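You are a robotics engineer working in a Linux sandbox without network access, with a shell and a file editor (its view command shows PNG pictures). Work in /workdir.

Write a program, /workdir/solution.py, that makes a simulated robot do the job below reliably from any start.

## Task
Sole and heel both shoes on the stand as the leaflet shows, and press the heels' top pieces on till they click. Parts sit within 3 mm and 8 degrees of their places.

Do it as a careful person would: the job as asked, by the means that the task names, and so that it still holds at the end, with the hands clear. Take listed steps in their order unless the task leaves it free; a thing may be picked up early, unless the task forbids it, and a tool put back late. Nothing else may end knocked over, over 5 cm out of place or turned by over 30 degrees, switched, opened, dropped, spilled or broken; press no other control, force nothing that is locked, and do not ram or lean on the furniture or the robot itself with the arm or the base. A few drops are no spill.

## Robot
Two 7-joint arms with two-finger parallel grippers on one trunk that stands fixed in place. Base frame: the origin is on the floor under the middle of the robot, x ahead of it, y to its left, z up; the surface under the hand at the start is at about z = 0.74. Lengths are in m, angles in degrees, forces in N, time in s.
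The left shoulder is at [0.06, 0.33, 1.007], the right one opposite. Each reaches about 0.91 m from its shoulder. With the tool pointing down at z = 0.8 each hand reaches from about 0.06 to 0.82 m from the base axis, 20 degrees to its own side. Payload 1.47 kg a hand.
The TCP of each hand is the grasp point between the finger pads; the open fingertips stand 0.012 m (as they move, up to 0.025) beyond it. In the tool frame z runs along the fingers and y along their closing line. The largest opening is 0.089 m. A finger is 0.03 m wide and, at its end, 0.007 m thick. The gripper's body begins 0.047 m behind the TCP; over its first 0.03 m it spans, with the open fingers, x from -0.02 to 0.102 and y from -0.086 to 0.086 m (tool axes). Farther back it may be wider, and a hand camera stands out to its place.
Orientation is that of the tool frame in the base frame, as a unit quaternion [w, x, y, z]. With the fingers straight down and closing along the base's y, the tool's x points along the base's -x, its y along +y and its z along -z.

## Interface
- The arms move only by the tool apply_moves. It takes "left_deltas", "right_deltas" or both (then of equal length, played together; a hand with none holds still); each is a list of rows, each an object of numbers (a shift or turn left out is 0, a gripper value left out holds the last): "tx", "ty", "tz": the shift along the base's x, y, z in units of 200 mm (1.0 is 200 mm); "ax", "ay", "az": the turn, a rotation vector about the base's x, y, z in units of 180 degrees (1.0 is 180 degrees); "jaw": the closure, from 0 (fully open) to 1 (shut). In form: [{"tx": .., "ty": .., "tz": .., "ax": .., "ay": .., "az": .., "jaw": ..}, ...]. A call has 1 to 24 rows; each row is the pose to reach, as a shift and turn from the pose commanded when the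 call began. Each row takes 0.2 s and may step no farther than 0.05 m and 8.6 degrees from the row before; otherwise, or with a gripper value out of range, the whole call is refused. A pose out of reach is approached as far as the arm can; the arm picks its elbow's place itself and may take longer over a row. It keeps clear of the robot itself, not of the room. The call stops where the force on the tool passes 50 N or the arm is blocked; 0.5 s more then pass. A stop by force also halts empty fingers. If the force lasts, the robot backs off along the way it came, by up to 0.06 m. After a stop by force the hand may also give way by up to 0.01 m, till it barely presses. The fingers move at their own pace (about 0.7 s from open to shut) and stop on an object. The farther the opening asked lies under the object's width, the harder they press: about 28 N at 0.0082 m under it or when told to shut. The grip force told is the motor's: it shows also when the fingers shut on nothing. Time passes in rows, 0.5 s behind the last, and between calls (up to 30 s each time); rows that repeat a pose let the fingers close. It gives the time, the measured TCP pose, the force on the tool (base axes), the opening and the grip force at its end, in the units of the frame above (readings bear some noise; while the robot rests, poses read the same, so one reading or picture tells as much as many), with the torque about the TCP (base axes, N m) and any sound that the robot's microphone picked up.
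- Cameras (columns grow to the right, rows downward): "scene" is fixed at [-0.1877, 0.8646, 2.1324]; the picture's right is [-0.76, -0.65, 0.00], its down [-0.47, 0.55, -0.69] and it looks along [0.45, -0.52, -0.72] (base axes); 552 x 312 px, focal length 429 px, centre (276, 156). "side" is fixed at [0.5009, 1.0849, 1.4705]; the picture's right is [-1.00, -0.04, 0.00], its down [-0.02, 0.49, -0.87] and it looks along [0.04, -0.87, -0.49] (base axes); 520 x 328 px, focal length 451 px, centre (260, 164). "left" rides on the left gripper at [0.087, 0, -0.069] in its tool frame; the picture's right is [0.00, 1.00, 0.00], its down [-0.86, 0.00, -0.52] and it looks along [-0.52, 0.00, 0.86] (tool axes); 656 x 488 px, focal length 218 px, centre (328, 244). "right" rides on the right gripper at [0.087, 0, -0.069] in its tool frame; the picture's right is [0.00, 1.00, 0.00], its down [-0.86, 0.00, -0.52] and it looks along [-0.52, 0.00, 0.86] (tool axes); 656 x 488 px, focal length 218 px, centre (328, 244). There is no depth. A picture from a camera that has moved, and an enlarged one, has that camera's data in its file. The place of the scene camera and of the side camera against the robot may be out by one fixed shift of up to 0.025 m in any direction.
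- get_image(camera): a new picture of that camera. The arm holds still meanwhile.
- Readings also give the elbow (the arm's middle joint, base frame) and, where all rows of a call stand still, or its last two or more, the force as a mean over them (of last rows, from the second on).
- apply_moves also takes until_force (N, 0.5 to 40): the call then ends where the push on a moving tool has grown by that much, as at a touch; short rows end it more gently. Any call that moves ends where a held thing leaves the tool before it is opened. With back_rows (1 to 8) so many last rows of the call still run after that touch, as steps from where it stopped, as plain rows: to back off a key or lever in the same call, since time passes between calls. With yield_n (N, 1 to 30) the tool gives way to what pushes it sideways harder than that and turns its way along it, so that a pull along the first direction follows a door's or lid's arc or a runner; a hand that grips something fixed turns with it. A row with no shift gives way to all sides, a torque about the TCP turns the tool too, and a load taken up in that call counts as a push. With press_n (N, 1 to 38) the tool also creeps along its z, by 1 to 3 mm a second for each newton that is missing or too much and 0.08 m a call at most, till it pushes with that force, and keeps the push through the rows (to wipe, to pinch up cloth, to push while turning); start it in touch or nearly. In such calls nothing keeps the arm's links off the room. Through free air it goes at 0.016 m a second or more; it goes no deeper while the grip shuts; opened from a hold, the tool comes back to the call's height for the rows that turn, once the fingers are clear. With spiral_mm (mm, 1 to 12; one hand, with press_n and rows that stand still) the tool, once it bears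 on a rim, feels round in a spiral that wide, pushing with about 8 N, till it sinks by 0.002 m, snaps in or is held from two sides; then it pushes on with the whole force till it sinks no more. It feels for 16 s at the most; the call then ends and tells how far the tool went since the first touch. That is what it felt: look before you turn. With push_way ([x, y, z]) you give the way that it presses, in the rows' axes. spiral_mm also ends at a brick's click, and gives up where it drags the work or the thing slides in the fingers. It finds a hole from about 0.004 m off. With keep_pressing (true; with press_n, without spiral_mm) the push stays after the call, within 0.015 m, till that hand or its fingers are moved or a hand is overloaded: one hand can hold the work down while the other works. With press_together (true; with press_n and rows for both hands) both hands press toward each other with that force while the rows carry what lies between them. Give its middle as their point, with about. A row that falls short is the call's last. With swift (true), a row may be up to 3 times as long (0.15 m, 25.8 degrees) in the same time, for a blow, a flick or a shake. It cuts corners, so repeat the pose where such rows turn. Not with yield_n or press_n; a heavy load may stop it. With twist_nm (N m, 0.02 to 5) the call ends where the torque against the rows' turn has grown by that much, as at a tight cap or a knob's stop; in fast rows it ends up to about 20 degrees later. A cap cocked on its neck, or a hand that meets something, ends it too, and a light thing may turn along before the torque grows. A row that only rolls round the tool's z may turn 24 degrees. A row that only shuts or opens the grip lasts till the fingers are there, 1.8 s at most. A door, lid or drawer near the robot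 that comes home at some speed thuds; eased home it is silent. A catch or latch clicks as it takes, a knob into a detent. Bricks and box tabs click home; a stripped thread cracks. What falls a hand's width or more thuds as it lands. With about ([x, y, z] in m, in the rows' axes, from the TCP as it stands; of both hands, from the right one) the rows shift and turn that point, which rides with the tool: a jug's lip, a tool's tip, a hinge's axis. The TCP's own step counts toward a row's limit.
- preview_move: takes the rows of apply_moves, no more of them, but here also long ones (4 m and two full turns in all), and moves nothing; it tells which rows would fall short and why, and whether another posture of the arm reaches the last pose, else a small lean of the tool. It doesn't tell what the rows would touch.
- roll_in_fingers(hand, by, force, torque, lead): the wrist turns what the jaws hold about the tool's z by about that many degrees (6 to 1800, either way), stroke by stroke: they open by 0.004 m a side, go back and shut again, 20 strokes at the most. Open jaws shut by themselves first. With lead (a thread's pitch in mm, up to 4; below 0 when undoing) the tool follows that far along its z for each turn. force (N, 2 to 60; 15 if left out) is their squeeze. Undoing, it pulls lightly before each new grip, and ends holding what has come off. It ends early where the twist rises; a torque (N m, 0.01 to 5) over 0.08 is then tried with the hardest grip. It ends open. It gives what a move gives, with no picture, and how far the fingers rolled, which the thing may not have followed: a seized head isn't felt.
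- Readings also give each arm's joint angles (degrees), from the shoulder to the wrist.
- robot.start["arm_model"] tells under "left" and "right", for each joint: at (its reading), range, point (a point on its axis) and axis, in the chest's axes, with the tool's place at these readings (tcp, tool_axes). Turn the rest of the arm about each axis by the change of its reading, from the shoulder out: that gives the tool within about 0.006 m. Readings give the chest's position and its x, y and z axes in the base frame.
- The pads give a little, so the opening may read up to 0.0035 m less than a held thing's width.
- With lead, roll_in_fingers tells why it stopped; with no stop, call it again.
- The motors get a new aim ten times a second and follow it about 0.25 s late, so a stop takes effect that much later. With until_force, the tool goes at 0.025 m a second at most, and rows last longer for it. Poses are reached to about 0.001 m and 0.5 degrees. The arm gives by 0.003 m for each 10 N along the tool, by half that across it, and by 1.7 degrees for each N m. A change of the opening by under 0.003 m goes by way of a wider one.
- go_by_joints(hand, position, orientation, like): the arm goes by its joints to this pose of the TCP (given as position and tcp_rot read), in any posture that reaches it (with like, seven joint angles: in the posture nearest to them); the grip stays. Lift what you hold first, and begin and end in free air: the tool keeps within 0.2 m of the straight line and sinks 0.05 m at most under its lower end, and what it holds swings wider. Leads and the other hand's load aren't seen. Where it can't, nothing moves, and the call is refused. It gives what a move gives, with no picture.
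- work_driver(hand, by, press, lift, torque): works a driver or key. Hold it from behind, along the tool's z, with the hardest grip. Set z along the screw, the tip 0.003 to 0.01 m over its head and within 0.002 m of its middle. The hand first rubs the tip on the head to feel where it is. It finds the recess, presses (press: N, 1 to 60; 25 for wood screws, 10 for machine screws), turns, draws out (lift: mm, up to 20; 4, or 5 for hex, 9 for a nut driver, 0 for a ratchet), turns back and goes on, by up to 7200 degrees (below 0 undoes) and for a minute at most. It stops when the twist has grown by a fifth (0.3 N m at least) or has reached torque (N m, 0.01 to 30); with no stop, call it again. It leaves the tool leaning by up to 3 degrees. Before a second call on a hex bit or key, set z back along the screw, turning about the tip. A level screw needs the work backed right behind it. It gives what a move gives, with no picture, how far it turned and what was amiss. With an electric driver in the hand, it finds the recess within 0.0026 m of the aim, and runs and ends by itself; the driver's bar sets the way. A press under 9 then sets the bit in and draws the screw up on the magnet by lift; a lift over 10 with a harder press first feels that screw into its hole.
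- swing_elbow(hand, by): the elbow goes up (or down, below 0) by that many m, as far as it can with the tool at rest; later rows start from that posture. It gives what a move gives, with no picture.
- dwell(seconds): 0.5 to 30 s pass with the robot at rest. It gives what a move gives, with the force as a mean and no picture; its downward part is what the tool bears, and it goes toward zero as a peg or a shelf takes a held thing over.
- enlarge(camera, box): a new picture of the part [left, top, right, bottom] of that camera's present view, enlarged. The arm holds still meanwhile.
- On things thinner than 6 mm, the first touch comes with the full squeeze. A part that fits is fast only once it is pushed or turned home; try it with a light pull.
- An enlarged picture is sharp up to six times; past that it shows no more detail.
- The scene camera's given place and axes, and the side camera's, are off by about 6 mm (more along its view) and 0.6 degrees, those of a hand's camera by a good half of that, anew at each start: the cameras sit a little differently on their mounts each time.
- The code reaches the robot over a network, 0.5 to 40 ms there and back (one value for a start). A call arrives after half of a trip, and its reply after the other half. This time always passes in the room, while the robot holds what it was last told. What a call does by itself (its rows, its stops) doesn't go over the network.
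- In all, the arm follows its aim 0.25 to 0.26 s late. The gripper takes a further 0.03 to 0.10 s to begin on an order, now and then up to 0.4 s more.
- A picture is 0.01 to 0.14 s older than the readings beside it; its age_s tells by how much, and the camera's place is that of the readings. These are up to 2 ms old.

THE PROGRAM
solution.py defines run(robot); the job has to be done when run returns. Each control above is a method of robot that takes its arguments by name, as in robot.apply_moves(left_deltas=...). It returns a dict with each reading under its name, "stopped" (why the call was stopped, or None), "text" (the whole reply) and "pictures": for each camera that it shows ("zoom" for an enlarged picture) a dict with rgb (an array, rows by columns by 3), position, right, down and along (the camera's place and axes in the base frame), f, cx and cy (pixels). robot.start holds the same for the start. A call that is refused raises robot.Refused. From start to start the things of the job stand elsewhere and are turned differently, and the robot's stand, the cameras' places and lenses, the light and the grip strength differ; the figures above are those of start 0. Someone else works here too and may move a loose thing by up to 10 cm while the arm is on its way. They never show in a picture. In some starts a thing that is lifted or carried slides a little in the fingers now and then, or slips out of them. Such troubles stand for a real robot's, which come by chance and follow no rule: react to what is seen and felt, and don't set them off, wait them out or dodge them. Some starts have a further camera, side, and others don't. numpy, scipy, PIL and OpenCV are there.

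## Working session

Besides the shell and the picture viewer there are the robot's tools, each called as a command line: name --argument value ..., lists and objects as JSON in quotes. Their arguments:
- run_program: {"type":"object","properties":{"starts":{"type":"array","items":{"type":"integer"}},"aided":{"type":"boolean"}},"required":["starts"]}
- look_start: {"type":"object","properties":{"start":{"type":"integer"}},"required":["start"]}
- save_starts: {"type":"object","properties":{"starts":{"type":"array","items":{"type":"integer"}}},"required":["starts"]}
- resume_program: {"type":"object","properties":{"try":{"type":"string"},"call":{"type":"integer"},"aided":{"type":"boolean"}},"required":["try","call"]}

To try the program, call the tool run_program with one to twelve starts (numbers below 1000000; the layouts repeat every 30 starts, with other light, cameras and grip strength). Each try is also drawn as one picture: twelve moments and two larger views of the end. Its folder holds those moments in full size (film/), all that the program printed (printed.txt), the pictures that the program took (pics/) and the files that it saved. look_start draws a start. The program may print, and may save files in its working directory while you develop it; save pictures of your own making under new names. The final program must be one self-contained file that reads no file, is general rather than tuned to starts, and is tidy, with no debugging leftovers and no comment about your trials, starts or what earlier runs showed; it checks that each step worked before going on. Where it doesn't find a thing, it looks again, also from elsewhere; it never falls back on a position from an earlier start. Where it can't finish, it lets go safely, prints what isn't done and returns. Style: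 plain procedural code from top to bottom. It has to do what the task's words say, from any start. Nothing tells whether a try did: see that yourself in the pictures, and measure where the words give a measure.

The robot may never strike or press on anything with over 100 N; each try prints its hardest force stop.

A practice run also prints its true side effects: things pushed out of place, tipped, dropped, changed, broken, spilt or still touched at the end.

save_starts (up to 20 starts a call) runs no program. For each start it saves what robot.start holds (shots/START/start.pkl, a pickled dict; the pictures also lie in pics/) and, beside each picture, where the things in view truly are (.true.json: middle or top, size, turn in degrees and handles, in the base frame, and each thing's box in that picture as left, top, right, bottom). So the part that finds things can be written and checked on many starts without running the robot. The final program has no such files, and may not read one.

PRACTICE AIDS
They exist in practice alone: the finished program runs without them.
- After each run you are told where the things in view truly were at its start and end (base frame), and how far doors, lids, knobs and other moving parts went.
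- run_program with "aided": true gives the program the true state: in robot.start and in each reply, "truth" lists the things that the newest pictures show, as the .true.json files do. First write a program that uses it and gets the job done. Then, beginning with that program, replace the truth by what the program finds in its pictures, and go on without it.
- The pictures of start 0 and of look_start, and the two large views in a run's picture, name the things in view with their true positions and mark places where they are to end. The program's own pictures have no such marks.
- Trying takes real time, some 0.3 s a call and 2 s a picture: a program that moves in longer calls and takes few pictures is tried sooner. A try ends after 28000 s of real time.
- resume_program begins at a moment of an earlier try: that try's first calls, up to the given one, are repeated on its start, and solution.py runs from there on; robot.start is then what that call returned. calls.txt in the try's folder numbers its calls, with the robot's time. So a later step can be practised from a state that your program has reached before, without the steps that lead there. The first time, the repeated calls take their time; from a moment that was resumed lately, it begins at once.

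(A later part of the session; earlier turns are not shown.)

```bash
cd /workdir; cat src/a_vision.py
```

```text
"""Sole and heel two shoes: shank, cork filler, outsole, four heel lifts and a top piece on each.

Each hand works on the shoe and the tray of its own side. Things are found by fitting their
outlines to the hand camera's pictures. Poses are 4 x 4 matrices; lengths are in m, angles in
degrees. A thing's frame lies in its top face, with x toward the toe and z up.
"""
import itertools

import cv2
import numpy as np
from scipy.interpolate import CubicSpline
from scipy.spatial import cKDTree
from scipy.spatial.transform import Rotation

MM = 0.001
HANDS = ("left", "right")
STEPS = ("shank", "cork filler", "outsole", "cream lift", "brown lift", "orange lift", "red lift",
         "top piece")

# The right shoe in mm, from the middle between its heel pins; the left one is its mirror image.
SOLE = [(-36.8, 0.0), (-34.6, -11.4), (-25.2, -23.1), (-13.0, -28.9), (1.0, -30.9), (21.0, -29.5),
        (43.0, -26.4), (63.0, -24.7), (81.0, -27.8), (98.9, -34.1), (117.0, -40.7), (135.0, -44.3),
        (151.0, -42.6), (169.3, -36.7), (187.9, -26.6), (200.7, -15.9), (205.9, -7.9), (207.0, -1.2),
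        (204.3, 6.3), (195.5, 15.9), (179.6, 26.9), (161.2, 35.9), (143.0, 41.6), (125.0, 43.7),
        (106.9, 41.7), (84.9, 37.7), (60.9, 33.9), (35.0, 32.2), (9.0, 31.6), (-11.0, 29.2),
        (-25.2, 23.1), (-34.3, 12.0)]
PINS = [(-12.0, 0.0), (12.0, 0.0)]
PEGS = [(45.0, 4.0), (99.0, 4.0)]
HOLE_RADIUS = 3.1
PIN_HEIGHT = 0.050
PEG_HEIGHT = 0.007
RECESS_DEPTH = 0.006
TREAD_PITCH = 0.008
SHOE_HEIGHT = 0.131
SHOE_SPACING = 0.12
TABLE_Z = 0.74
# From the middle between the heels: the side wall, and the leaflet's foot and its left end.
WALL_Y = -0.508
LEAFLET_X, LEAFLET_END = 0.24, 0.07

FULL_OPENING = 0.089
EASY_STRETCH, FULL_STRETCH = 0.62, 0.645
# How far the fingertips reach below a part's top face.
GRIP_DEPTHS = {"shank": 0.0055, "cork filler": 0.007, "outsole": 0.0075}
# Other grips than the one a part is fitted with: a turn of the hand, then a shift (mm) along the pads.
SPARE_GRIPS = {"shank": [(90, 10), (90, -10), (0, 28), (0, -28)], "cork filler": [(-65, 8.5), (0, 12), (0, -10)],
               "outsole": [(0, -40), (0, 20), (0, -66)]}
HEEL_GRIPS = [(90, 0), (49, -4), (-49, -4)]
# Places to look from: x, and the distance from the shoe toward the hand's own side.
SHOE_LOOKOUTS = ((0.56, 0.15), (0.58, 0.03), (0.52, 0.09))
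PART_LOOKOUTS = ((0.60, 0.27), (0.66, 0.22), (0.68, 0.10), (0.56, 0.12), (0.51, -0.02))
# Views of the shoe that calibrate a camera: the tool's x and height over the shoe, its yaw and lean.
CALIBRATION_VIEWS = ((-0.04, 0.19, 0, 20), (0.0, 0.11, 50, 15), (-0.02, 0.10, 0, 3), (0.0, 0.11, -50, 15),
                     (0.05, 0.09, 0, 15), (0.125, 0.07, 0, 20))

# Colours of the top faces as log(red / green), log(blue / green), and their usual brightness.
COLOURS = {"shoe": (0.45, -0.58, 0.0), "shank": (-0.27, 0.36, -0.3), "cork filler": (0.32, -0.66, 0.1),
           "outsole": (0.10, -0.03, -0.7), "cream lift": (0.09, -0.28, 0.5),
           "brown lift": (0.38, -0.20, -0.6), "orange lift": (0.58, -0.85, 0.1),
           "red lift": (0.90, -0.08, -0.4), "top piece": (0.03, -0.02, -0.8)}


# ---------------------------------------------------------------- poses

def pose(position=(0, 0, 0), yaw=0.0, pitch=0.0, roll=0.0):
    matrix = np.eye(4)
    matrix[:3, :3] = Rotation.from_euler("ZYX", [yaw, pitch, roll], degrees=True).as_matrix()
    matrix[:3, 3] = position
    return matrix


def nudged(matrix, change):
    """The pose shifted by change[:3] and turned by change[3:] (radians), both in its own axes."""
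    step = np.eye(4)
    step[:3, :3] = Rotation.from_rotvec(change[3:]).as_matrix()
    step[:3, 3] = change[:3]
    return matrix @ step


def difference(first, second):
    """The change that nudged() needs to get from the first pose to the second."""
    step = np.linalg.inv(first) @ second
    return np.r_[step[:3, 3], Rotation.from_matrix(step[:3, :3]).as_rotvec()]


def shifted(matrix, x=0.0, y=0.0, z=0.0):
    return pose((x, y, z)) @ matrix


def carry(matrix, points):
    return points @ matrix[:3, :3].T + matrix[:3, 3]


def yaw_of(matrix):
    return np.degrees(np.arctan2(matrix[1, 0], matrix[0, 0]))


def wrapped(angle):
    return (angle + 180) % 360 - 180


def slope_of(matrix):
    return np.degrees(np.arccos(np.clip(matrix[2, 2], -1, 1)))


# ---------------------------------------------------------------- shapes

def arc(x, y, radius, start, end):
    angles = np.radians(np.linspace(start, end, 60))
    return np.c_[x + radius * np.cos(angles), y + radius * np.sin(angles)]


def walk(polygon, step):
    """Evenly spaced points round an anticlockwise polygon, with outward normals; corners left out."""
    ring = np.vstack([polygon, polygon[:1]])
    length = np.r_[0, np.cumsum(np.linalg.norm(np.diff(ring, axis=0), axis=1))]
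    places = np.linspace(0, length[-1], int(length[-1] / step), endpoint=False)
    before, points, after = (np.c_[tuple(np.interp((places + d) % length[-1], length, c) for c in ring.T)]
                             for d in (-0.8, 0, 0.8))
    chord = after - before
    span = np.linalg.norm(chord, axis=1)
    smooth = span > 1.58
    return points[smooth], (np.c_[chord[:, 1], -chord[:, 0]] / span[:, None])[smooth]


def sole_outline(inset=0.0, rear=-np.inf):
    """The sole's outline, drawn in by inset and cut off square at x = rear."""
    knots = np.array(SOLE + SOLE[:1])
    length = np.r_[0, np.cumsum(np.linalg.norm(np.diff(knots, axis=0), axis=1))]
    rim = CubicSpline(length, knots, bc_type="periodic")(np.arange(0, length[-1], 0.2))
    points, normals = walk(rim, 0.2)
    points = points - inset * normals
    return points[(cKDTree(rim).query(points)[0] > inset - 0.02) & (points[:, 0] >= rear)]


def heel_outline(layer):
    radius, rear = 30.0 - 1.25 * layer, -35.4 + 1.75 * layer
    return np.vstack([[(27.0, -radius), (27.0, radius)], arc(rear + radius, 0, radius, 90, 270)])


def shank_outline():
    return np.vstack([arc(104.5, 5, 6.5, 0, 90), arc(39.5, 5, 6.5, 90, 180),
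                      arc(39.5, 3, 6.5, 180, 270), arc(104.5, 3, 6.5, 270, 360)])


def make_shape(name, hand, outline, openings, grip, top, thickness):
    """A flat thing. Its frame lies at the grip (x, y, yaw), which is seated at the height top (all mm)."""
    mirror = -1 if hand == "left" else 1
    seat = pose(np.array([grip[0], mirror * grip[1], top]) * MM, mirror * grip[2])

    def local(points, origin=grip[:2]):
        return np.c_[(points - origin) * (1, mirror), np.zeros(len(points))] @ seat[:3, :3]

    def within(polygon, points):
        ring = polygon.astype(np.float32)
        return np.array([cv2.pointPolygonTest(ring, (float(x), float(y)), True) for x, y in points])

    step = 3.0 if np.ptp(outline[:, 0]) > 100 else 1.5
    loops = [walk(outline, step)]
    for opening in openings:
        points, normals = walk(opening, min(step, np.ptp(opening[:, 0]) / 4))
        loops.append((points, -normals))
    grid = np.mgrid[-40:210:step * 2, -45:45:step * 1.5].reshape(2, -1).T
    grid = grid[within(outline, grid) > 2.5]
    for opening in openings:
        grid = grid[within(opening, grid) < -2.5]
    rim, grips = local(loops[0][0]) * MM, []
    for yaw, x in [(0, 0)] + SPARE_GRIPS.get(name, HEEL_GRIPS):
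        frame = pose(yaw=mirror * yaw) @ pose((x * MM, 0, 0))
        points = carry(np.linalg.inv(frame), rim)
        across = points[np.abs(points[:, 0]) < 0.015, 1]
        grips.append((frame @ pose((0, (across.max() + across.min()) / 2, 0)), np.ptp(across)))
    return {"name": name, "rim": rim, "thickness": thickness * MM, "upside_down": False,
            "grips": grips, "grip_depth": GRIP_DEPTHS.get(name, 0.009),
            "points": local(np.vstack([loop[0] for loop in loops])) * MM,
            "normals": local(np.vstack([loop[1] for loop in loops]), 0),
            "face": local(grid) * MM, "seat": seat}


def make_shapes(hand):
    def holes(centres):
        return [arc(x, y, HOLE_RADIUS, 0, 354) for x, y in centres]

    table = [("shoe", sole_outline(), [sole_outline(14.65, 30.2)], (0, 0, 0), 0, 6),
             ("shank", shank_outline(), holes(PEGS), (72, 4, 0), 0, 6),
             ("cork filler", sole_outline(15.85, 114.2), [], (134, -0.7, -12), 0, 6),
             ("outsole", sole_outline(), holes(PINS + PEGS), (52, 3.6, 4), 8, 8),
             ("top piece", heel_outline(4), [], (2, 0, 0), 54, 9)]
    table += [(name, heel_outline(layer), holes(PINS), (2, 0, 0), 17 + 9 * layer, 9)
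              for layer, name in enumerate(STEPS[3:7])]
    shapes = {row[0]: make_shape(row[0], hand, *row[1:]) for row in table}
    for row in (table[2], table[4]):
        mirrored = make_shape(row[0], HANDS[hand == "left"], *row[1:])
        shapes[row[0]]["underside"] = dict(mirrored, upside_down=True)
    return shapes


# ---------------------------------------------------------------- pictures

def fingertip_reach(opening):
    """How far the fingertips stand beyond the TCP; they swing forward as they close."""
    return np.sqrt(0.055 ** 2 - (opening / 2 - 0.009) ** 2) - 0.030


def camera_of(picture):
    camera = np.eye(4)
    axes = np.column_stack([picture["right"], picture["down"], picture["along"]])
    camera[:3, :3] = Rotation.from_matrix(axes).as_matrix()
    camera[:3, 3] = picture["position"]
    return camera


def make_view(picture, camera_on_tool, opening):
    camera = camera_of(picture)
    return {"image": cv2.GaussianBlur(np.asarray(picture["rgb"], np.float32), (0, 0), 0.8),
            "camera": camera, "f": picture["f"], "centre": np.array([picture["cx"], picture["cy"]]) - 0.5,
            "tool": camera @ np.linalg.inv(camera_on_tool), "opening": opening}


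def project(view, mount, points):
    """Pixels and depths of points, for a camera that sits off its given place by mount."""
    seen = carry(np.linalg.inv(nudged(view["camera"], mount)), points)
    depth = np.maximum(seen[..., 2], 1e-3)
    return view["centre"] + view["f"] * seen[..., :2] / depth[..., None], depth


def in_sight(view, mount, points):
    """Which points are in the picture and not hidden by the hand's own fingers or body."""
    pixels, _ = project(view, mount, points)
    clear = ((pixels > 4) & (pixels < np.array(view["image"].shape[1::-1]) - 5)).all(-1)
    to_tool = np.linalg.inv(view["tool"])
    eye = (to_tool @ nudged(view["camera"], mount))[:3, 3]
    rays = carry(to_tool, points) - eye + 1e-12
    half, tip = view["opening"] / 2, fingertip_reach(view["opening"])
    boxes = [((-0.04, -0.09, -0.10), (0.04, 0.09, -0.050))]
    for side in (1, -1):
        boxes += [((-0.016, side * (half - MM), tip - 0.045), (0.016, side * (half + 0.011), tip + MM)),
                  ((-0.016, side * (half - MM), -0.06), (0.016, side * (half + 0.035), tip - 0.035))]
    for corner, opposite in boxes:
        first, second = (corner - eye) / rays, (opposite - eye) / rays
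        enter, leave = np.minimum(first, second).max(-1), np.maximum(first, second).min(-1)
        clear &= (enter > leave) | (enter > 1) | (leave < 0)
    return clear


def sample(image, pixels):
    pixels = np.atleast_3d(pixels.T).T.astype(np.float32)
    return cv2.remap(image, pixels[..., 0], pixels[..., 1], cv2.INTER_LINEAR, borderMode=cv2.BORDER_REPLICATE)


def tint(rgb):
    """log(red / green), log(blue / green) and log(brightness)."""
    logs = np.log(rgb + 8.0)
    return np.stack([logs[..., 0] - logs[..., 1], logs[..., 2] - logs[..., 1],
                     np.log(rgb.mean(-1) + 8.0) - np.log(110.0)], -1)


def face_tints(view, mount, shape, placed):
    """The points of the top face that are in sight, and their tints."""
    points = shape["face"][in_sight(view, mount, carry(placed, shape["face"]))]
    if len(points) < 5:
        return None, None
    return points, tint(sample(view["image"], project(view, mount, carry(placed, points))[0])).reshape(-1, 3)


def colour_misfit(tints, name):
    """About 1 at the limit of what light and camera can make of this thing's colour."""
    return np.linalg.norm((tints - COLOURS[name]) / (0.22, 0.28, 0.9), axis=-1)


def shows_tread(view, mount, placed):
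    """Whether the top piece shows the stripes of its tread rather than its plain underside."""
    points = np.mgrid[-20:20:0.5, -10:11:20, 0:1].reshape(3, -1).T * MM
    brightness = tint(sample(view["image"], project(view, mount, carry(placed, points))[0]))[..., 2].ravel()
    return abs(np.mean((brightness - brightness.mean()) * np.exp(2j * np.pi * points[:, 0] / TREAD_PITCH))) > 0.035


# ---------------------------------------------------------------- fitting outlines

def find_edges(view, mount, shape, placed, reach):
    """Looks across the outline, as far as reach, for the edge of the thing's top face.

    Gives the outline's points that are in sight, the edge's pixel and normal at each of them,
    the metres per pixel there, and a weight that is 0 where no edge was seen.
    """
    face, tints = face_tints(view, mount, shape, placed)
    shown = in_sight(view, mount, carry(placed, shape["points"]))
    if face is None or shown.sum() < 10:
        return None
    points, normals = shape["points"][shown], shape["normals"][shown]
    pixels, depth = project(view, mount, carry(placed, points))
    ahead, outward = (project(view, mount, carry(placed, points + 1e-4 * way))[0] - pixels
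                      for way in (np.cross((0, 0, 1), normals), normals))
    ahead /= np.linalg.norm(ahead, axis=1)[:, None] + 1e-12
    across = np.c_[ahead[:, 1], -ahead[:, 0]]
    across *= np.sign((across * outward).sum(1))[:, None]
    scale = depth / view["f"]
    span = np.maximum(reach / scale, 2.0)
    step = max(0.5, np.median(span) / 25)
    inset = int(np.ceil(max(2.5, 1.5 * view["f"] / 218, 2 * step) / step))
    count = int(np.median(span) * 1.2 / step) + inset + 2
    offsets = np.arange(-count, count + 1) * step
    lines = pixels[:, None] + offsets[None, :, None] * across[:, None]
    image = view["image"] if step < 1 else cv2.GaussianBlur(view["image"], (0, 0), 0.7 * step)
    profile = sum(sample(image, lines + d * ahead[:, None]) for d in (-1.5, 0, 1.5)) / 3
    change = np.linalg.norm(np.gradient(profile, axis=1), axis=2)
    behind, beyond = np.roll(profile, inset, axis=1), np.roll(profile, -inset, axis=1)
    contrast = np.linalg.norm(np.log((behind + 15) / (beyond + 15)), axis=2)
    usual = np.median(tints, axis=0)
    unlike = tint(behind) - usual
    # Shadows cross the face, so the brightness may also be that of the face nearby.
    nearby = tints[cKDTree(face).query(points)[1], 2:] - usual[2]
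    unlike[..., 2] -= np.clip(unlike[..., 2], np.minimum(nearby, 0), np.maximum(nearby, 0))
    alike = np.exp(-0.5 * ((unlike / (0.14, 0.18, 0.35)) ** 2).sum(2))
    steepest = cv2.dilate(change, np.ones((1, 2 * inset + 1)))
    merit = np.minimum(contrast / 0.3, 1) * (change / (steepest + 1e-6)) ** 2 * alike
    merit *= (change >= np.roll(change, 1, axis=1)) & (change > np.roll(change, -1, axis=1))
    merit[:, :inset] = merit[:, -inset:] = 0
    merit *= np.abs(offsets) < 1.2 * span[:, None]
    best = (merit * np.exp(-(offsets / span[:, None]) ** 2)).argmax(1).clip(1, 2 * count - 1)
    rows = np.arange(len(best))
    low, peak, high = (change[rows, best + d] for d in (-1, 0, 1))
    fine = np.clip(0.5 * (high - low) / np.maximum(2 * peak - low - high, 1e-6), -0.5, 0.5)
    weight = np.where(merit[rows, best] > 0.15, merit[rows, best], 0)
    # A side wall seen as a thin strip blurs into the edge.
    foot = project(view, mount, carry(placed, points - (0, 0, shape["thickness"])))[0]
    wall = ((foot - pixels) * across).sum(1).clip(0)
    strip = np.where(wall < 2 * inset * step, wall, 0)
    weight *= np.where(wall > strip, 0.5, 1 / (1 + (strip * scale / (0.3 * MM)) ** 2))
    return points, pixels + (offsets[best] + fine * step - 0.3 * strip.clip(0, 3))[:, None] * across, across, scale, weight


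def misses(view, mount, placed, edges):
    points, found, across, scale, _ = edges
    return ((project(view, mount, carry(placed, points))[0] - found) * across).sum(1) * scale


def fit(views, mount, shape, placed, reaches, leeway=(20, 20, 20, 10, 10, 30), calibrate=False):
    """Moves the pose, and with calibrate the camera's mount too, till the outline meets the edges.

    leeway is how far the first pose may be off (mm, degrees). Gives the pose, the mount and, for
    each view, the share of the outline in sight that lies on an edge.
    """
    first = placed
    units = np.tile(np.repeat([MM, np.radians(1)], 3), 2)
    sigma = np.r_[leeway, 4, 4, 4, 0.5, 0.5, 0.5] * units
    free = 12 if calibrate else 6
    for reach in reaches:
        seen = [(view, find_edges(view, mount, shape, placed, reach * MM)) for view in views]
        seen = [(view, edges) for view, edges in seen if edges is not None]
        if not seen:
            break
        weight = np.concatenate([edges[4] for _, edges in seen])
        noise = max(0.15, reach / 4) * MM

        def errors(change):
            return np.concatenate([misses(view, mount + change[6:], nudged(placed, change[:6]), edges)
                                   for view, edges in seen])

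        start = errors(np.zeros(12))
        slopes = np.column_stack([(errors(1e-5 * unit) - start) / 1e-5 for unit in np.eye(12)[:free]])
        drift, change = np.r_[difference(first, placed), mount][:free], np.zeros(12)
        for _ in range(6):
            trust = weight / (1 + ((start + slopes @ change[:free]) / noise) ** 2) / (2 * noise) ** 2
            change[:free] = -np.linalg.solve((slopes.T * trust) @ slopes + np.diag(sigma[:free] ** -2),
                                             (slopes.T * trust) @ start + drift / sigma[:free] ** 2)
        placed, mount = nudged(placed, change[:6]), mount + change[6:]
    return placed, mount, [agreement(view, mount, shape, placed) for view in views]


def agreement(view, mount, shape, placed):
    edges = find_edges(view, mount, shape, placed, MM)
    if edges is None or len(edges[0]) < 0.35 * len(shape["points"]):
        return 0.0
    near = np.abs(misses(view, mount, placed, edges)) < np.maximum(0.4 * MM, 0.7 * edges[3])
    return float(np.mean(near & (edges[4] > 0)))


def candidates(view, mount, shape, height, centre, half_x, half_y):
    """The two likeliest level poses of the thing at this height, from its colour and outline."""
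    cell = max(1.5 * MM, half_x / 170)
    extent = np.abs(shape["rim"]).max() * 1.1
    ticks = np.arange(-half_x - extent, half_x + extent, cell)
    ground = np.dstack(np.meshgrid(centre[0] + ticks, centre[1] + ticks) + (np.full((len(ticks),) * 2, height),))
    clear = in_sight(view, mount, ground)
    pixels, depth = project(view, mount, ground)
    blur = max(0.4 * cell * view["f"] / np.median(depth[clear]), 0.3) if clear.any() else 1
    plan = sample(cv2.GaussianBlur(view["image"], (0, 0), blur), pixels)
    match = np.exp(-colour_misfit(tint(plan), shape["name"]) ** 4).astype(np.float32) * clear
    logs = cv2.GaussianBlur(np.log(plan + 15), (0, 0), 0.8)
    along_y, along_x = np.gradient(logs, axis=(0, 1))
    edge = [np.linalg.norm(along_x * np.cos(a) + along_y * np.sin(a), axis=2) for a in np.arange(12) * np.pi / 12]
    strongest = np.max(edge, axis=0)
    edge = np.array([cv2.dilate(np.minimum(e / 0.15, 1) * (e / (strongest + 1e-6)) ** 6 * clear, np.ones((2, 2)))
                     for e in edge])
    probe = 13 if shape["name"] == "shoe" else 5
    allowed = (cv2.blur(match, (probe, probe)) > 0.4) & (np.abs(ticks) < half_x) & (np.abs(ticks) < half_y)[:, None]
    rows, columns = np.nonzero(allowed[::2, ::2])
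    if not len(rows):
        return []
    spots = (rows * len(ticks) + columns) * 2
    every = max(1, len(shape["rim"]) // 60)
    rim, normals = shape["rim"][::every], shape["normals"][:len(shape["rim"]):every]
    face = shape["face"][::max(1, len(shape["face"]) // 30)]
    yaws = np.arange(-180, 180, 3 if extent > 0.1 else 6)
    scores = []
    for yaw in yaws:
        turn = pose(yaw=yaw)
        ways = carry(turn, normals)
        layer = np.round(np.arctan2(ways[:, 1], ways[:, 0]) / np.pi * 12).astype(int) % 12
        on_rim, on_face = (np.round(carry(turn, p)[:, :2] / cell).astype(int) @ (1, len(ticks)) for p in (rim, face))
        scores.append(edge.ravel()[spots[:, None] + on_rim + layer * match.size].mean(1)
                      * match.ravel()[spots[:, None] + on_face].mean(1))
    scores, places, found = np.array(scores), ground.reshape(-1, 3)[spots], []
    while len(found) < 2 and scores.max() > 0.25:
        turn, spot = np.unravel_index(scores.argmax(), scores.shape)
        found.append(pose(places[spot], yaws[turn]))
        similar = np.abs(wrapped(yaws - yaws[turn])) < 30
        scores[np.ix_(similar, np.linalg.norm(places - places[spot], axis=1) < 0.015)] = 0
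    return found
```

```bash
cd /workdir; cat t34.py t11.py nv.sh lg.py t37.py t36.py; ls runs/026_start22; ls runs/026_start22/film
```

```text
import pickle,sys,numpy as np
from lg import *
from t21 import chain
for d in sys.argv[1:]:
    st=pickle.load(open('shots/%d/start.pkl'%(int(d.split('start')[1])%30),'rb'))
    L=pickle.load(open('runs/%s/log.pkl'%d,'rb'))
    sh=[e[2][1] for e in L if e[0]=='note' and isinstance(e[2][0],str) and e[2][0]=='shoe'][1]
    wall=sh[1,3]+0.06-0.508; last=-99; part=''
    for e in L:
        if e[0]=='note' and isinstance(e[2][0],str) and e[2][0]=='=====': part=e[2][2]
        if e[0]=='call' and 'leant' in e[5]['text']:
            _,n,h,c,a,r=e
            if n-last>6:
                ch=chain(st,'right',r['right_joint angles']); el,a4=ch[3]; wr=ch[4][0]
                print(d[-7:],n,part,c[:5],'wall %.3f'%wall,pp(toolr(r,'right')@pose(roll=180)),np.round(r['right_joint angles']).astype(int).tolist(),'elb',np.round(el,3),'a4',np.round(a4,2),'wr',np.round(wr,3))
            last=n
import pickle,sys,numpy as np
from lg import *
d,a0,a1=sys.argv[1],int(sys.argv[2]),int(sys.argv[3])
L=pickle.load(open('runs/%s/log.pkl'%d,'rb'))
for e in L:
    if e[0]=='call' and a0<=e[1]<=a1:
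        _,n,h,c,a,r=e
        if c not in('apply_moves','swing_elbow','go_by_joints'): print(n,c); continue
        rows=a.get(h+'_deltas',[{}]); l=rows[-1]
        T=toolr(r,h)@pose(roll=180)
        print(n,h,c[:5],a.get('until_force'),len(rows),np.round([l.get(k,0)*200 for k in('tx','ty','tz')],1),np.round([l.get(k,0)*180 for k in('ax','ay','az')]),'->',pp(T),r[h+'_contact_force'],r[h+'_grip_width'],r[h+'_joint angles'],'elb',np.round(r[h+'_elbow'],2),str(r['stopped'])[:60])
# nv.sh RUN from to
awk -v a=$2 -v b=$3 '{n=substr($1,2)+0} n>=a && n<=b' runs/$1/notes.txt | awk '/   truth/{k=$0; sub(/^[^ ]+ [^ ]+/,"",k); if(k==last) next; last=k} {print}' | grep -v " tuck \| settle " | sed 's/; the commanded pose.*\(got\|one\)//; s/ heel / /; s/-0\.0\b/0/g; s/\.0\b//g' | cut -c1-${4:-150}
import sys,time,json,pickle; sys.path.insert(0,'src')
import numpy as np, cv2
from tl import *
exec(open('src/a_vision.py').read())
def pp(T):
    e=Rotation.from_matrix(T[:3,:3]).as_euler('ZYX',degrees=True); return '%.1f %.1f %.1f | %.2f %.2f %.2f'%(*(T[:3,3]*1000),*e)
SH={h:make_shapes(h) for h in HANDS}
def toolr(r,h):
    w,x,y,z=r[h+'_tcp_rot']; T=pose(r[h+'_position']); T[:3,:3]=Rotation.from_quat([x,y,z,w]).as_matrix(); return T
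class Lazy(dict):
    def __getitem__(self,n):
        p,cam,w,h,T=dict.__getitem__(self,n); p=dict(p); p['rgb']=cv2.imdecode(p['rgb'],1)
        v=make_view(p,cam,w); v['hand']=h; v['rgb']=p['rgb']; v['read']=T; return v
def load(run):
    import glob
    d=glob.glob('runs/%03d_*'%run)[0] if isinstance(run,int) else 'runs/'+run
    L=pickle.load(open(d+'/log.pkl','rb')); views=Lazy(); last={}; notes=[]; calls={}
    cams={}
    for e in L:
        if e[0]=='note': notes.append(e[1:]); continue
        if e[0]=='cams': cams=e[1]; continue
        _,n,h,c,a,r=e; last.update(r); calls[n]=(h,c,a,r)
        for k,p in r['pictures'].items():
            views[n]=(p,cams.get(h),last[h+'_grip_width'],h,toolr(last,h))
    return views,notes,calls
def draw(v,mount,shape,T,gain=1.2):
    im=np.clip(v['rgb']*gain,0,255).astype(np.uint8).copy()
    e=find_edges(v,mount,shape,T,MM)
    if e is None: return im
    m=misses(v,mount,T,e); uv=project(v,mount,carry(T,e[0]))[0]
    for p,a,w,s in zip(uv,m,e[4],e[3]): cv2.circle(im,(int(p[0]*16),int(p[1]*16)),20,(0,255,0) if w>0 and abs(a)<max(0.4e-3,.7*s) else (255,0,0) if w>0 else (0,0,255),-1,cv2.LINE_AA,4)
    return im
def mounts(notes):
    M=[n[1] for n in notes if isinstance(n[1][0],str) and n[1][0]=='shoe']
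    return {h:(np.r_[m[2]*1e-3,np.radians(m[3])],m[1]) for h,m in zip(HANDS,M[-2:])}
import sys
from lg import *
# pictures of first close look after given call numbers:  run:n ...
ims=[];lab=[]
cache={}
for a in sys.argv[1:]:
    r,n=a.split(':'); n=int(n)
    if r not in cache: cache={r:load(r)}
    views,notes,calls=cache[r]
    ks=[m for m,it in notes if m>=n and isinstance(it[0],str) and it[0]=='identify' and it[2]>0.6]
    k=ks[0] if ks else min(k for k in views if k>=n)
    ims.append(np.clip(views[k]['rgb']*1.3,0,255).astype(np.uint8)); lab.append('%s #%d'%(r[4:],k))
mont(ims,'v/a.png',lab,4,(480,357))
import sys,re
part=sys.argv[1]
tot=[0,0]
for d in sys.argv[2:]:
    L=open('runs/%s/notes.txt'%d).read().splitlines()
    cur=None; eps=[]
    for l in L:
        n=l.split()[0]
        if '=====' in l:
            name=l.split('===== ')[1]; cur=None; continue
        if 'TEST DROP' in l or 'left the tool' in l and 'TEXT' in l:
            cur={'n':n,'name':name,'ev':'','truth':None,'nat':'TEXT' in l}; eps.append(cur); continue
        if cur is None: continue
        if '   truth' in l and cur['truth'] is None and cur['ev']=='': cur['t']=l.split('[')[1].split(']')[0]+' '+' '.join(l.split(']')[1].split()[:2])
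        if ' plan (' in l:
            g=re.search(r'plan \((\d), (\d+), (-?\d+), (\w)',l).groups(); cur['ev']+=' %s%s%s/%s'%('t' if g[3]=='T' else 'g',g[0],"'" if g[1]!='0' else '',g[2])
        if 's down [' in l: cur['ev']+='z%d'%round(float(l.split(',')[2].strip(' ]')))
        if ' grip 0' in l:
            w=l.split(' grip ')[1].split(); cur['ev']+='(%+.0f)'%((float(w[1])-float(w[0]))*1000) if float(w[2])>5 else '-'
        for k,c in (('MISLED None','N'),('MISLED (','m'),('NOT PICKED','p'),('NOT PLACED','n'),(' laid ','l'),(' over ','o'),('swept','w'),('FAILED','X'),('leant','W')):
            if k in l: cur['ev']+=c
    for e in eps:
        if part in e['name']:
            tot[0]+=1; tot[1]+='X' in e['ev']
            if len(e['ev'].split())>2 or 'X' in e['ev'] or 'W' in e['ev']: print(d[4:],e['n'],e['name'][0],'nat'*e['nat'],e.get('t'),e['ev'][:110],'FAIL'*('X' in e['ev']))
print(tot)
calls.txt
film
film.png
log.pkl
notes.txt
pics
printed.txt
solution.py
00_0s.png
01_53s.png
02_115s.png
03_189s.png
04_293s.png
05_450s.png
06_698s.png
07_865s.png
08_1066s.png
09_1321s.png
10_1715s.png
11_2089s.png
```

```bash
cd /workdir; python3 t34.py $(cd runs; ls -d 026_*) | cut -c1-230 | head -60; cat t21.py; grep -n "=====\|FAILED\|REFUSED" runs/026_start22/notes.txt | cut -c1-150 | head -40
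```

```text
start11 242 shank apply wall -0.493 603.7 -419.8 810.4 | -20.95 -34.08 -0.09 [18, 25, -36, 128, -74, -10, 86] elb [ 0.224 -0.311  1.254] a4 [ 0.27  0.93 -0.25] wr [ 0.444 -0.44   1.012]
start11 296 shank apply wall -0.493 586.8 -416.4 844.7 | -21.55 -34.02 0.33 [0, 13, -16, 133, -70, 0, 77] elb [ 0.177 -0.346  1.28 ] a4 [ 0.28  0.96 -0.06] wr [ 0.418 -0.431  1.039]
start14 345 shank apply wall -0.542 722.0 -417.0 809.0 | -3.83 -0.85 16.14 [-18, 51, 8, 69, 11, 62, -14] elb [ 0.31  -0.402  1.151] a4 [0.21 0.97 0.11] wr [ 0.641 -0.463  1.05 ]
start16 402 shank apply wall -0.493 639.0 -349.8 921.7 | -6.70 -10.10 0.25 [-26, 71, 87, 54, 102, -90, -145] elb [ 0.333 -0.405  1.1  ] a4 [-0.27  0.19  0.94] wr [ 0.662 -0.31   1.176]
start16 444 shank apply wall -0.493 598.1 -309.3 1051.5 | 0.64 -20.15 -0.35 [-34, 45, 80, 70, 124, -81, -146] elb [ 0.266 -0.409  1.207] a4 [-0.47  0.53  0.7 ] wr [ 0.572 -0.266  1.305]
start22 766 cork filler apply wall -0.492 396.2 23.1 845.2 | 92.51 -38.10 -1.55 [-39, 29, 78, 144, 21, 8, -80] elb [ 0.212 -0.386  1.257] a4 [-0.54  0.69  0.48] wr [ 0.322 -0.142  1.029]
start22 835 cork filler apply wall -0.492 399.6 5.9 845.8 | 90.99 -47.10 -1.05 [-42, 27, 80, 142, 66, 13, -123] elb [ 0.201 -0.387  1.263] a4 [-0.54  0.71  0.45] wr [ 0.334 -0.147  1.043]
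start22 879 cork filler apply wall -0.492 396.0 24.0 845.1 | 92.34 -37.87 -1.57 [-38, 29, 78, 144, 20, 8, -79] elb [ 0.212 -0.385  1.257] a4 [-0.54  0.69  0.48] wr [ 0.321 -0.141  1.029]
start22 921 cork filler apply wall -0.492 400.0 9.2 841.5 | 90.39 -37.43 -0.65 [-42, 30, 79, 145, 19, 8, -78] elb [ 0.209 -0.393  1.257] a4 [-0.51  0.71  0.48] wr [ 0.324 -0.154  1.027]
start22 1027 outsole apply wall -0.492 363.8 34.0 920.6 | 101.27 -37.15 -8.52 [-67, 23, 112, 147, 20, 15, -76] elb [ 0.143 -0.4    1.284] a4 [-0.68  0.64  0.36] wr [ 0.286 -0.142  1.095]
import pickle,sys,numpy as np,glob
from lg import *
def chain(start,hand,q):
    m=start['arm_model'][hand]; T=np.eye(4); out=[]
    for p,a,at,v in zip(m['point'],m['axis'],m['at'],q):
        p=np.array(p);a=np.array(a)
        out.append((carry(T,p)+start['chest position'],T[:3,:3]@a))
        S=np.eye(4); S[:3,:3]=Rotation.from_rotvec(a*np.radians(v-at)).as_matrix(); S[:3,3]=p-S[:3,:3]@p
        T=T@S
    return out
if __name__=='__main__':
  d=sys.argv[1]; st=pickle.load(open('shots/%d/start.pkl'%(int(d.split('start')[1])%30),'rb'))
  L=pickle.load(open('runs/%s/log.pkl'%d,'rb'))
  for e in L:
    if e[0]=='call' and e[2]=='right' and e[3]!='enlarge' and e[3]!='get_image':
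        _,n,h,c,a,r=e
        if r['right_position'][1]>-0.2: continue
        if not int(sys.argv[2])<=n<=int(sys.argv[3]): continue
        ch=chain(st,'right',r['right_joint angles'])
        el,a4=ch[3]; wr=ch[4][0]
        print(n,c[:5],np.round(r['right_position'],3),r['right_joint angles'],'elb',np.round(el,3),'a4',np.round(a4,2),'wr',np.round(wr,3),'bulge %.3f'%(el-0.12*a4)[1], 'CONTACT' if 'leant' in r['text'] else '')
2:#4 11s ===== left shoe
7:#28 53s ===== right shoe
13:#51 92s ===== left shank
138:#228 377s ===== right shank
478:#563 971s FAILED right shank
480:#565 979s ===== left cork filler
558:#686 1281s FAILED left cork filler
559:#687 1301s ===== right cork filler
614:#768 1450s REFUSED go_by_joints {'hand': 'right', 'position': [0.3965, 0.0232, 0.9765], 'orientation': [-0.124, 0.697, 0.695, 0.122], 'like': [13.
616:#769 1452s REFUSED go_by_joints {'hand': 'right', 'position': [0.4521, -0.0012, 1.0127], 'orientation': [-0.065, 0.909, 0.379, 0.16], 'like': [10.
651:#837 1601s REFUSED go_by_joints {'hand': 'right', 'position': [0.3996, 0.0056, 0.9769], 'orientation': [-0.123, 0.698, 0.695, 0.123], 'like': [11.
653:#838 1603s REFUSED go_by_joints {'hand': 'right', 'position': [0.4555, -0.009, 1.0136], 'orientation': [-0.066, 0.909, 0.378, 0.161], 'like': [9.4
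704:#938 1788s FAILED right cork filler
706:#939 1789s ===== left outsole
908:#1080 2048s FAILED left outsole
910:#1081 2052s ===== right outsole
927:#1097 2073s FAILED right outsole
929:#1098 2076s ===== left cream lift
930:#1098 2076s ===== right cream lift
931:#1098 2076s REFUSED go_by_joints {'hand': 'right', 'position': [0.3048, 0.0647, 0.97], 'orientation': [-0.169, 0.556, 0.777, 0.242], 'like': [5.44
939:#1105 2089s ===== left brown lift
940:#1105 2089s ===== right brown lift
941:#1105 2089s ===== left orange lift
942:#1105 2089s ===== right orange lift
943:#1105 2089s ===== left red lift
944:#1105 2089s ===== right red lift
945:#1105 2089s ===== left top piece
946:#1105 2089s ===== right top piece
```

```bash
cd /workdir; sh nv.sh 026_start22 686 800 170; python3 t11.py 026_start22 740 775 | cut -c1-250
```

```text
#686 1281s identify [594.7 87.9 908.6 | -167.8 3.1 4.1] 0.4126 
#686 1281s FAILED left cork filler
#687 1301s ===== right cork filler
#688 1301s    truth right-foot cork filler [0.581, -0.382, 0.757] -16 0 [0.754, 0.76]
#689 1301s identify [563.5 -376.9 759.8 | -27.9 0 0] 1 
#689 1301s plan (0, 0, 20, False) [-8.69, 0.047, 0.599] 148
#694 1309s measure [563.7 -377.1 760.6 | -27.6 0 0] 1 
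#696 1311s measure [563.6 -376.9 760.3 | -27.6 0 0] 1 
#698 1315s down [0.41, -0.63, -0.05]
#699 1317s grip 0.05471 0.0546 21.4 [-0.9, 0.3, 0.1] [0.41, -0.53, 0.15] [4.6, 19.1, -10.9, 135, -27.3, 8.9, 48.8]
#704 1325s TEXT ['heard: thud']
#704 1325s TEST DROP [619.3 -232.3 957.2 | -24.3 -8.5 -5.5]
#707 1328s    truth right-foot cork filler [0.613, -0.268, 0.763] -27 155 [0.744, 0.782]
#708 1328s identify [597.9 -258.1 763.3 | -15.8 -4.3 -24.2] 0.8881 UNDERSIDE
#708 1328s plan (0, 0, 0, True) [-4.824, 0.022, 0.509] 315
#711 1340s measure [597.7 -258.3 763 | -16.4 -2.8 -24.4] 1 UNDERSIDE
#713 1343s measure [597.8 -258.4 763.1 | -16.5 -2.5 -24.3] 1 UNDERSIDE
#714 1347s down [0.97, 1.71, 15.04]
#722 1357s down [0.97, 2.91, 4.34]
#723 1359s grip 0.05471 0.0445 0.2 [-1.1, 0.1, 3.4] [1.07, 4.41, 4.74] [23.4, 36.3, -8.5, 98.9, -19.2, 57.2, 45]
#726 1363s NOT PICKED
#729 1367s    truth right-foot cork filler [0.618, -0.26, 0.759] -28 161 [0.745, 0.773]
#730 1367s identify [601.9 -249.3 760.8 | -16.3 -0.9 -18.4] 0.8531 UNDERSIDE
#730 1367s plan (1, 0, 0, True) [-3.474, 0.024, 0.528] 321
#733 1379s measure [602 -249.2 760.8 | -16.5 0.3 -18.6] 1 UNDERSIDE
#735 1382s measure [602.1 -249 761 | -16.6 0.5 -18.7] 0.993 UNDERSIDE
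#737 1388s down [-0.46, -0.19, 0.53]
#738 1390s grip 0.07873 0.0795 22 [-1.7, 1.4, 4.6] [-0.36, 2.61, 1.93] [17.6, 40, -4.7, 93.1, -14.8, 57.9, -26]
#746 1405s laid stopped in row 10 (right hand): the force on the tool changed by as much as was asked [-1.44, 1.01, 9.58] [401.5 -22 755.7 | -25 0 180] [16.5, 20.6, 25, 1
#751 1413s    truth right-foot cork filler [0.394, -0.022, 0.748] -101 173 [0.74, 0.756]
#752 1413s identify [398.3 -2.3 748.5 | -88.7 -7.3 0] 0.972 UNDERSIDE
#756 1424s measure [397.9 -2.9 748.7 | -88.8 -7.3 -0.4] 0.8671 UNDERSIDE
#758 1429s measure [397.9 -2.8 748.8 | -88.9 -7.1 -0.3] 0.8601 UNDERSIDE
#762 1438s down [0.5, -0.07, 0.13]
#763 1440s grip 0.05471 0.0546 21.9 [0, -0.8, 2.1] [0.7, 0.53, 1.33] [29.5, 42.8, 30.1, 96.9, -38.9, 82.3, -14.6]
#766 1447s TEXT ['the right forearm leant on something, up to 54 N', 'stopped in row 15 (right hand): the arm was blocked (forearm on something outside)']
#768 1450s REFUSED go_by_joints {'hand': 'right', 'position': [0.3965, 0.0232, 0.9765], 'orientation': [-0.124, 0.697, 0.695, 0.122], 'like': [13.007758477682103, 13.1, 3
#769 1452s REFUSED go_by_joints {'hand': 'right', 'position': [0.4521, -0.0012, 1.0127], 'orientation': [-0.065, 0.909, 0.379, 0.16], 'like': [10.353757931251621, 10.9, 3
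#770 1455s TEXT ['heard: thud']
#772 1455s identify [404.1 -56 745.7 | -178.7 0 0] 1 UNDERSIDE
#772 1455s plan (0, 180, 0, False) [0.015, 0.024, 0.365] 133
#777 1470s measure [404 -56.1 746 | -178.6 0 0] 1 UNDERSIDE
#779 1473s measure [404.2 -56.3 746.3 | -178.6 0 0] 1 UNDERSIDE
#781 1478s down [0.5, 0.83, 0.48]
#782 1480s grip 0.05471 0.0546 21.8 [0.2, -1.3, 3.4] [0.8, 0.83, 1.18] [23.5, 17, 14.3, 134.9, -8.3, 28.8, 43.2]
#784 1484s TEXT ['stopped in row 4 (right hand): the held thing left the tool']
#790 1491s identify [588.6 50 757.5 | -157.1 4 11.6] 0.3986 UNDERSIDE
#791 1491s identify [544.3 52.3 752.8 | 75.2 0 0] 0.3147 UNDERSIDE
#794 1505s identify [539.7 61.3 769.2 | 16.9 6.4 -19] 0.5035 
#795 1505s identify [507.5 67.9 747.4 | 88.9 16 -8] 0.4685 
#796 1505s identify [546.3 37.8 747.8 | -176 0 0] 0.2734 
#799 1523s identify [413.3 -54.4 746.2 | -177.4 0 0] 0.9843 UNDERSIDE
#799 1523s plan (0, 180, 0, False) [0.101, 0.015, 0.373] 127
740 right apply None 4 [ 7.  23.2 66.3] [0. 0. 0.] -> 626.7 -227.0 846.4 | 47.63 17.05 -7.26 [0.6, 0.4, -0.5] 0.0795 [19.0, 35.6, -3.9, 87.0, -13.9, 68.7, -26.8] elb [ 0.26 -0.26  1.22] None
741 right apply None 6 [  0.    0.  129.1] [0. 0. 0.] -> 628.1 -228.1 975.8 | 47.63 17.05 -7.26 [0.0, -0.7, 0.1] 0.0795 [19.0, 30.3, -3.7, 74.0, -13.3, 86.4, -30.9] elb [ 0.24 -0.27  1.23] None
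742 right apply None 9 [-1.130e+02  1.029e+02  1.000e-01] [ 11.  -4. -38.] -> 514.9 -124.1 977.2 | 11.51 8.65 -0.05 [-0.5, -0.2, -0.2] 0.0795 [25.3, 12.2, -2.1, 98.7, 2.3, 77.7, 11.1] elb [ 0.16 -0.28  1.28] None
743 right apply None 8 [-112.8  102.4   -0.3] [ -1.  -9. -36.] -> 401.5 -22.8 975.7 | -25.18 0.16 0.20 [0.5, 0.7, -0.2] 0.0795 [35.9, -2.4, 5.9, 118.2, 0.4, 64.0, 66.9] elb [ 0.09 -0.3   1.3 ] None
744 right go_by None 1 [0 0 0] [0 0 0] -> 401.6 -23.1 975.7 | -25.18 0.05 0.22 [-0.3, -0.1, 0.4] 0.0795 [13.2, -2.7, 28.2, 118.2, 1.5, 64.0, 66.0] elb [ 0.08 -0.3   1.3 ] None
745 right apply None 10 [   0.     0.8 -180. ] [-0. -0.  0.] -> 402.7 -22.8 795.5 | -25.29 0.05 0.22 [-0.4, 0.6, 0.0] 0.0795 [16.3, 15.9, 25.3, 130.4, -11.5, 35.5, 75.4] elb [ 0.17 -0.27  1.28] None
746 right apply 4 12 [ -0.3   0.2 -39.9] [-0.  0.  0.] -> 400.1 -21.0 765.3 | -24.82 0.14 0.09 [-0.3, 0.3, 1.0] 0.0795 [16.5, 20.6, 25.0, 130.6, -16.3, 31.6, 78.7] elb [ 0.19 -0.27  1.27] stopped in row 10 (right hand): the force on the tool change
747 right apply None 2 [0 0 0] [0 0 0] -> 400.8 -21.9 765.2 | -24.82 0.14 0.09 [-0.1, -0.7, -0.1] 0.0887 [16.4, 20.6, 24.9, 130.6, -16.3, 31.6, 78.6] elb [ 0.2  -0.27  1.26] None
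748 right apply None 6 [ 0.  0. 30.] [0. 0. 0.] -> 400.2 -21.7 794.4 | -24.82 0.14 0.09 [0.5, 0.0, 0.2] 0.0887 [14.9, 16.2, 27.0, 130.5, -12.4, 35.6, 75.9] elb [ 0.18 -0.27  1.28] None
749 right apply None 8 [  0.    0.  181.1] [0. 0. 0.] -> 401.8 -21.3 976.6 | -24.82 0.05 0.22 [0.1, 0.2, -0.5] 0.0887 [12.3, -2.4, 29.3, 117.8, 1.4, 64.2, 65.7] elb [ 0.09 -0.3   1.3 ] None
750 right apply None 10 [108.8  -2.6  74.9] [ -4. -20.  25.] -> 510.0 -24.5 1051.1 | 0.16 -20.04 -0.26 [-0.6, -0.5, 0.2] 0.0887 [11.1, 0.5, 27.7, 107.9, -15.2, 56.9, 45.3] elb [ 0.1 -0.3  1.3] None
751 get_image
752 enlarge
753 right apply None 11 [-56.3  30.  -37.5] [-11.  27.  45.] -> 452.7 5.4 1012.8 | 45.52 8.11 -0.08 [0.0, -0.4, -0.6] 0.0667 [14.0, 16.7, 31.8, 89.5, -8.8, 84.4, 1.3] elb [ 0.18 -0.27  1.28] None
754 right apply None 11 [-56.   30.1 -37.2] [-27.  11.  45.] -> 396.4 36.0 976.7 | 91.46 36.00 0.05 [0.7, -0.9, 0.5] 0.0667 [34.1, 34.7, 34.8, 74.3, -33.7, 110.1, -23.9] elb [ 0.21 -0.19  1.22] None
755 right apply None 9 [ 3.000e-01 -1.000e-01 -1.413e+02] [-0. -0. -0.] -> 398.6 34.9 833.9 | 91.24 36.08 -0.11 [0.0, 0.2, 0.5] 0.0667 [33.1, 42.3, 32.0, 86.1, -36.3, 93.0, -17.1] elb [ 0.24 -0.18  1.19] None
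756 enlarge
757 right apply None 6 [ -0.1 -28.5 -38.5] [ 0.  0. -0.] -> 397.2 6.2 796.4 | 91.24 36.08 -0.11 [0.1, -0.3, -0.5] 0.0667 [30.1, 41.3, 31.2, 94.5, -37.6, 85.9, -15.6] elb [ 0.24 -0.19  1.2 ] None
758 enlarge
759 right apply 4 6 [  0.4 -11.4 -16.1] [ 0.  0. -0.] -> 397.2 -4.3 781.0 | 90.70 36.00 -0.20 [0.7, 0.2, 0.8] 0.0667 [29.2, 41.5, 30.6, 97.0, -38.1, 83.5, -14.7] elb [ 0.24 -0.2   1.2 ] None
760 right apply 4 8 [  0.2  -0.1 -12.2] [-0.  0.  0.] -> 398.5 -4.7 767.2 | 90.70 36.00 -0.20 [-0.3, -0.4, -0.9] 0.0667 [29.5, 43.1, 30.0, 96.8, -38.8, 82.3, -14.2] elb [ 0.25 -0.19  1.19] None
761 right apply None 2 [-0.2  0.   4.3] [-0.  0.  0.] -> 398.1 -4.1 772.2 | 90.89 36.00 -0.14 [0.3, 0.0, 0.7] 0.0667 [29.4, 42.5, 30.2, 96.8, -38.5, 82.6, -14.4] elb [ 0.25 -0.2   1.19] None
762 right apply 4 4 [-0.1 -0.2 -4. ] [-0.  0.  0.] -> 398.4 -4.7 768.3 | 91.21 36.00 -0.20 [-0.5, -0.4, -0.7] 0.0667 [29.5, 42.8, 30.0, 97.0, -38.9, 82.2, -14.5] elb [ 0.25 -0.19  1.19] None
763 right apply None 3 [0 0 0] [0 0 0] -> 398.6 -4.1 769.5 | 91.46 36.00 0.05 [0.0, -0.8, 2.1] 0.0546 [29.5, 42.8, 30.1, 96.9, -38.9, 82.3, -14.6] elb [ 0.25 -0.19  1.19] None
764 right apply None 4 [ 0.  0. 12.] [0. 0. 0.] -> 398.6 -4.6 780.6 | 91.21 36.00 -0.20 [0.0, 0.4, -0.1] 0.0546 [29.3, 41.5, 30.4, 97.0, -38.3, 83.3, -15.2] elb [ 0.24 -0.19  1.2 ] None
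765 right apply None 4 [-0.6 40.5 56.2] [-0.  0.  0.] -> 398.0 34.8 836.6 | 91.59 35.99 0.43 [-0.7, -0.2, -0.5] 0.0546 [33.6, 42.0, 31.2, 85.8, -35.6, 93.2, -17.7] elb [ 0.23 -0.18  1.19] None
766 right apply None 22 [  2.7 -39.9  11.6] [112.   1.  -1.] -> 396.2 23.1 845.2 | 92.51 -38.10 -1.55 [0.2, 1.0, 0.4] 0.0546 [-38.7, 29.4, 78.3, 143.9, 20.6, 7.6, -79.7] elb [ 0.21 -0.39  1.26] stopped in row 15 (right hand): the arm was blocked (for
767 right apply None 7 [  0.   0. 120.] [-18.   1.  -2.] -> 397.4 23.5 966.4 | 89.80 -20.04 0.20 [-0.6, -0.5, -0.5] 0.0546 [-72.6, 11.7, 116.1, 127.7, 6.0, 44.0, -51.0] elb [ 0.12 -0.35  1.3 ] None
768 right apply None 2 [ 0.   0.  10.6] [0. 0. 0.] -> 396.5 23.2 976.5 | 89.80 -20.04 0.20 [0.7, 0.5, -0.4] 0.0546 [-73.4, 13.1, 117.4, 126.9, 4.2, 45.5, -49.3] elb [ 0.12 -0.36  1.3 ] None
769 right apply None 10 [ 56.8 -23.7  37.2] [ -0.  -0. -45.] -> 452.1 -1.2 1012.7 | 45.30 -19.89 -0.19 [0.2, -0.5, -0.1] 0.0546 [-89.7, 10.9, 131.5, 123.8, -9.9, 43.9, 1.6] elb [ 0.1  -0.35  1.3 ] None
770 right apply None 13 [ 57.9 -23.   38.5] [  0.  -0. -45.] -> 511.2 -24.0 1052.3 | -0.36 -19.92 0.06 [0.0, -0.8, -0.3] 0.0889 [-91.9, -0.8, 130.2, 107.7, -13.9, 56.7, 44.8] elb [ 0.1  -0.29  1.3 ] None
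771 get_image
772 enlarge
773 right go_by None 1 [0 0 0] [0 0 0] -> 511.2 -24.3 1052.0 | -0.36 -19.92 0.06 [-0.3, -0.1, 0.3] 0.0889 [-109.1, -0.6, 147.5, 107.7, -14.2, 56.8, 45.0] elb [ 0.11 -0.3   1.3 ] None
774 right apply None 6 [-107.1  -32.   -76.1] [-0. 20.  2.] -> 403.1 -56.5 976.1 | 1.38 -0.00 0.34 [0.0, 0.3, 0.5] 0.0667 [-103.7, 7.8, 143.8, 122.3, -4.9, 63.9, 41.1] elb [ 0.09 -0.33  1.3 ] None
775 right go_by None 1 [0 0 0] [0 0 0] -> 402.7 -56.4 976.9 | 1.26 -0.01 0.46 [0.5, -0.1, -0.6] 0.0667 [22.1, -6.6, 15.7, 122.4, 2.3, 63.7, 35.4] elb [ 0.07 -0.31  1.3 ] None
```

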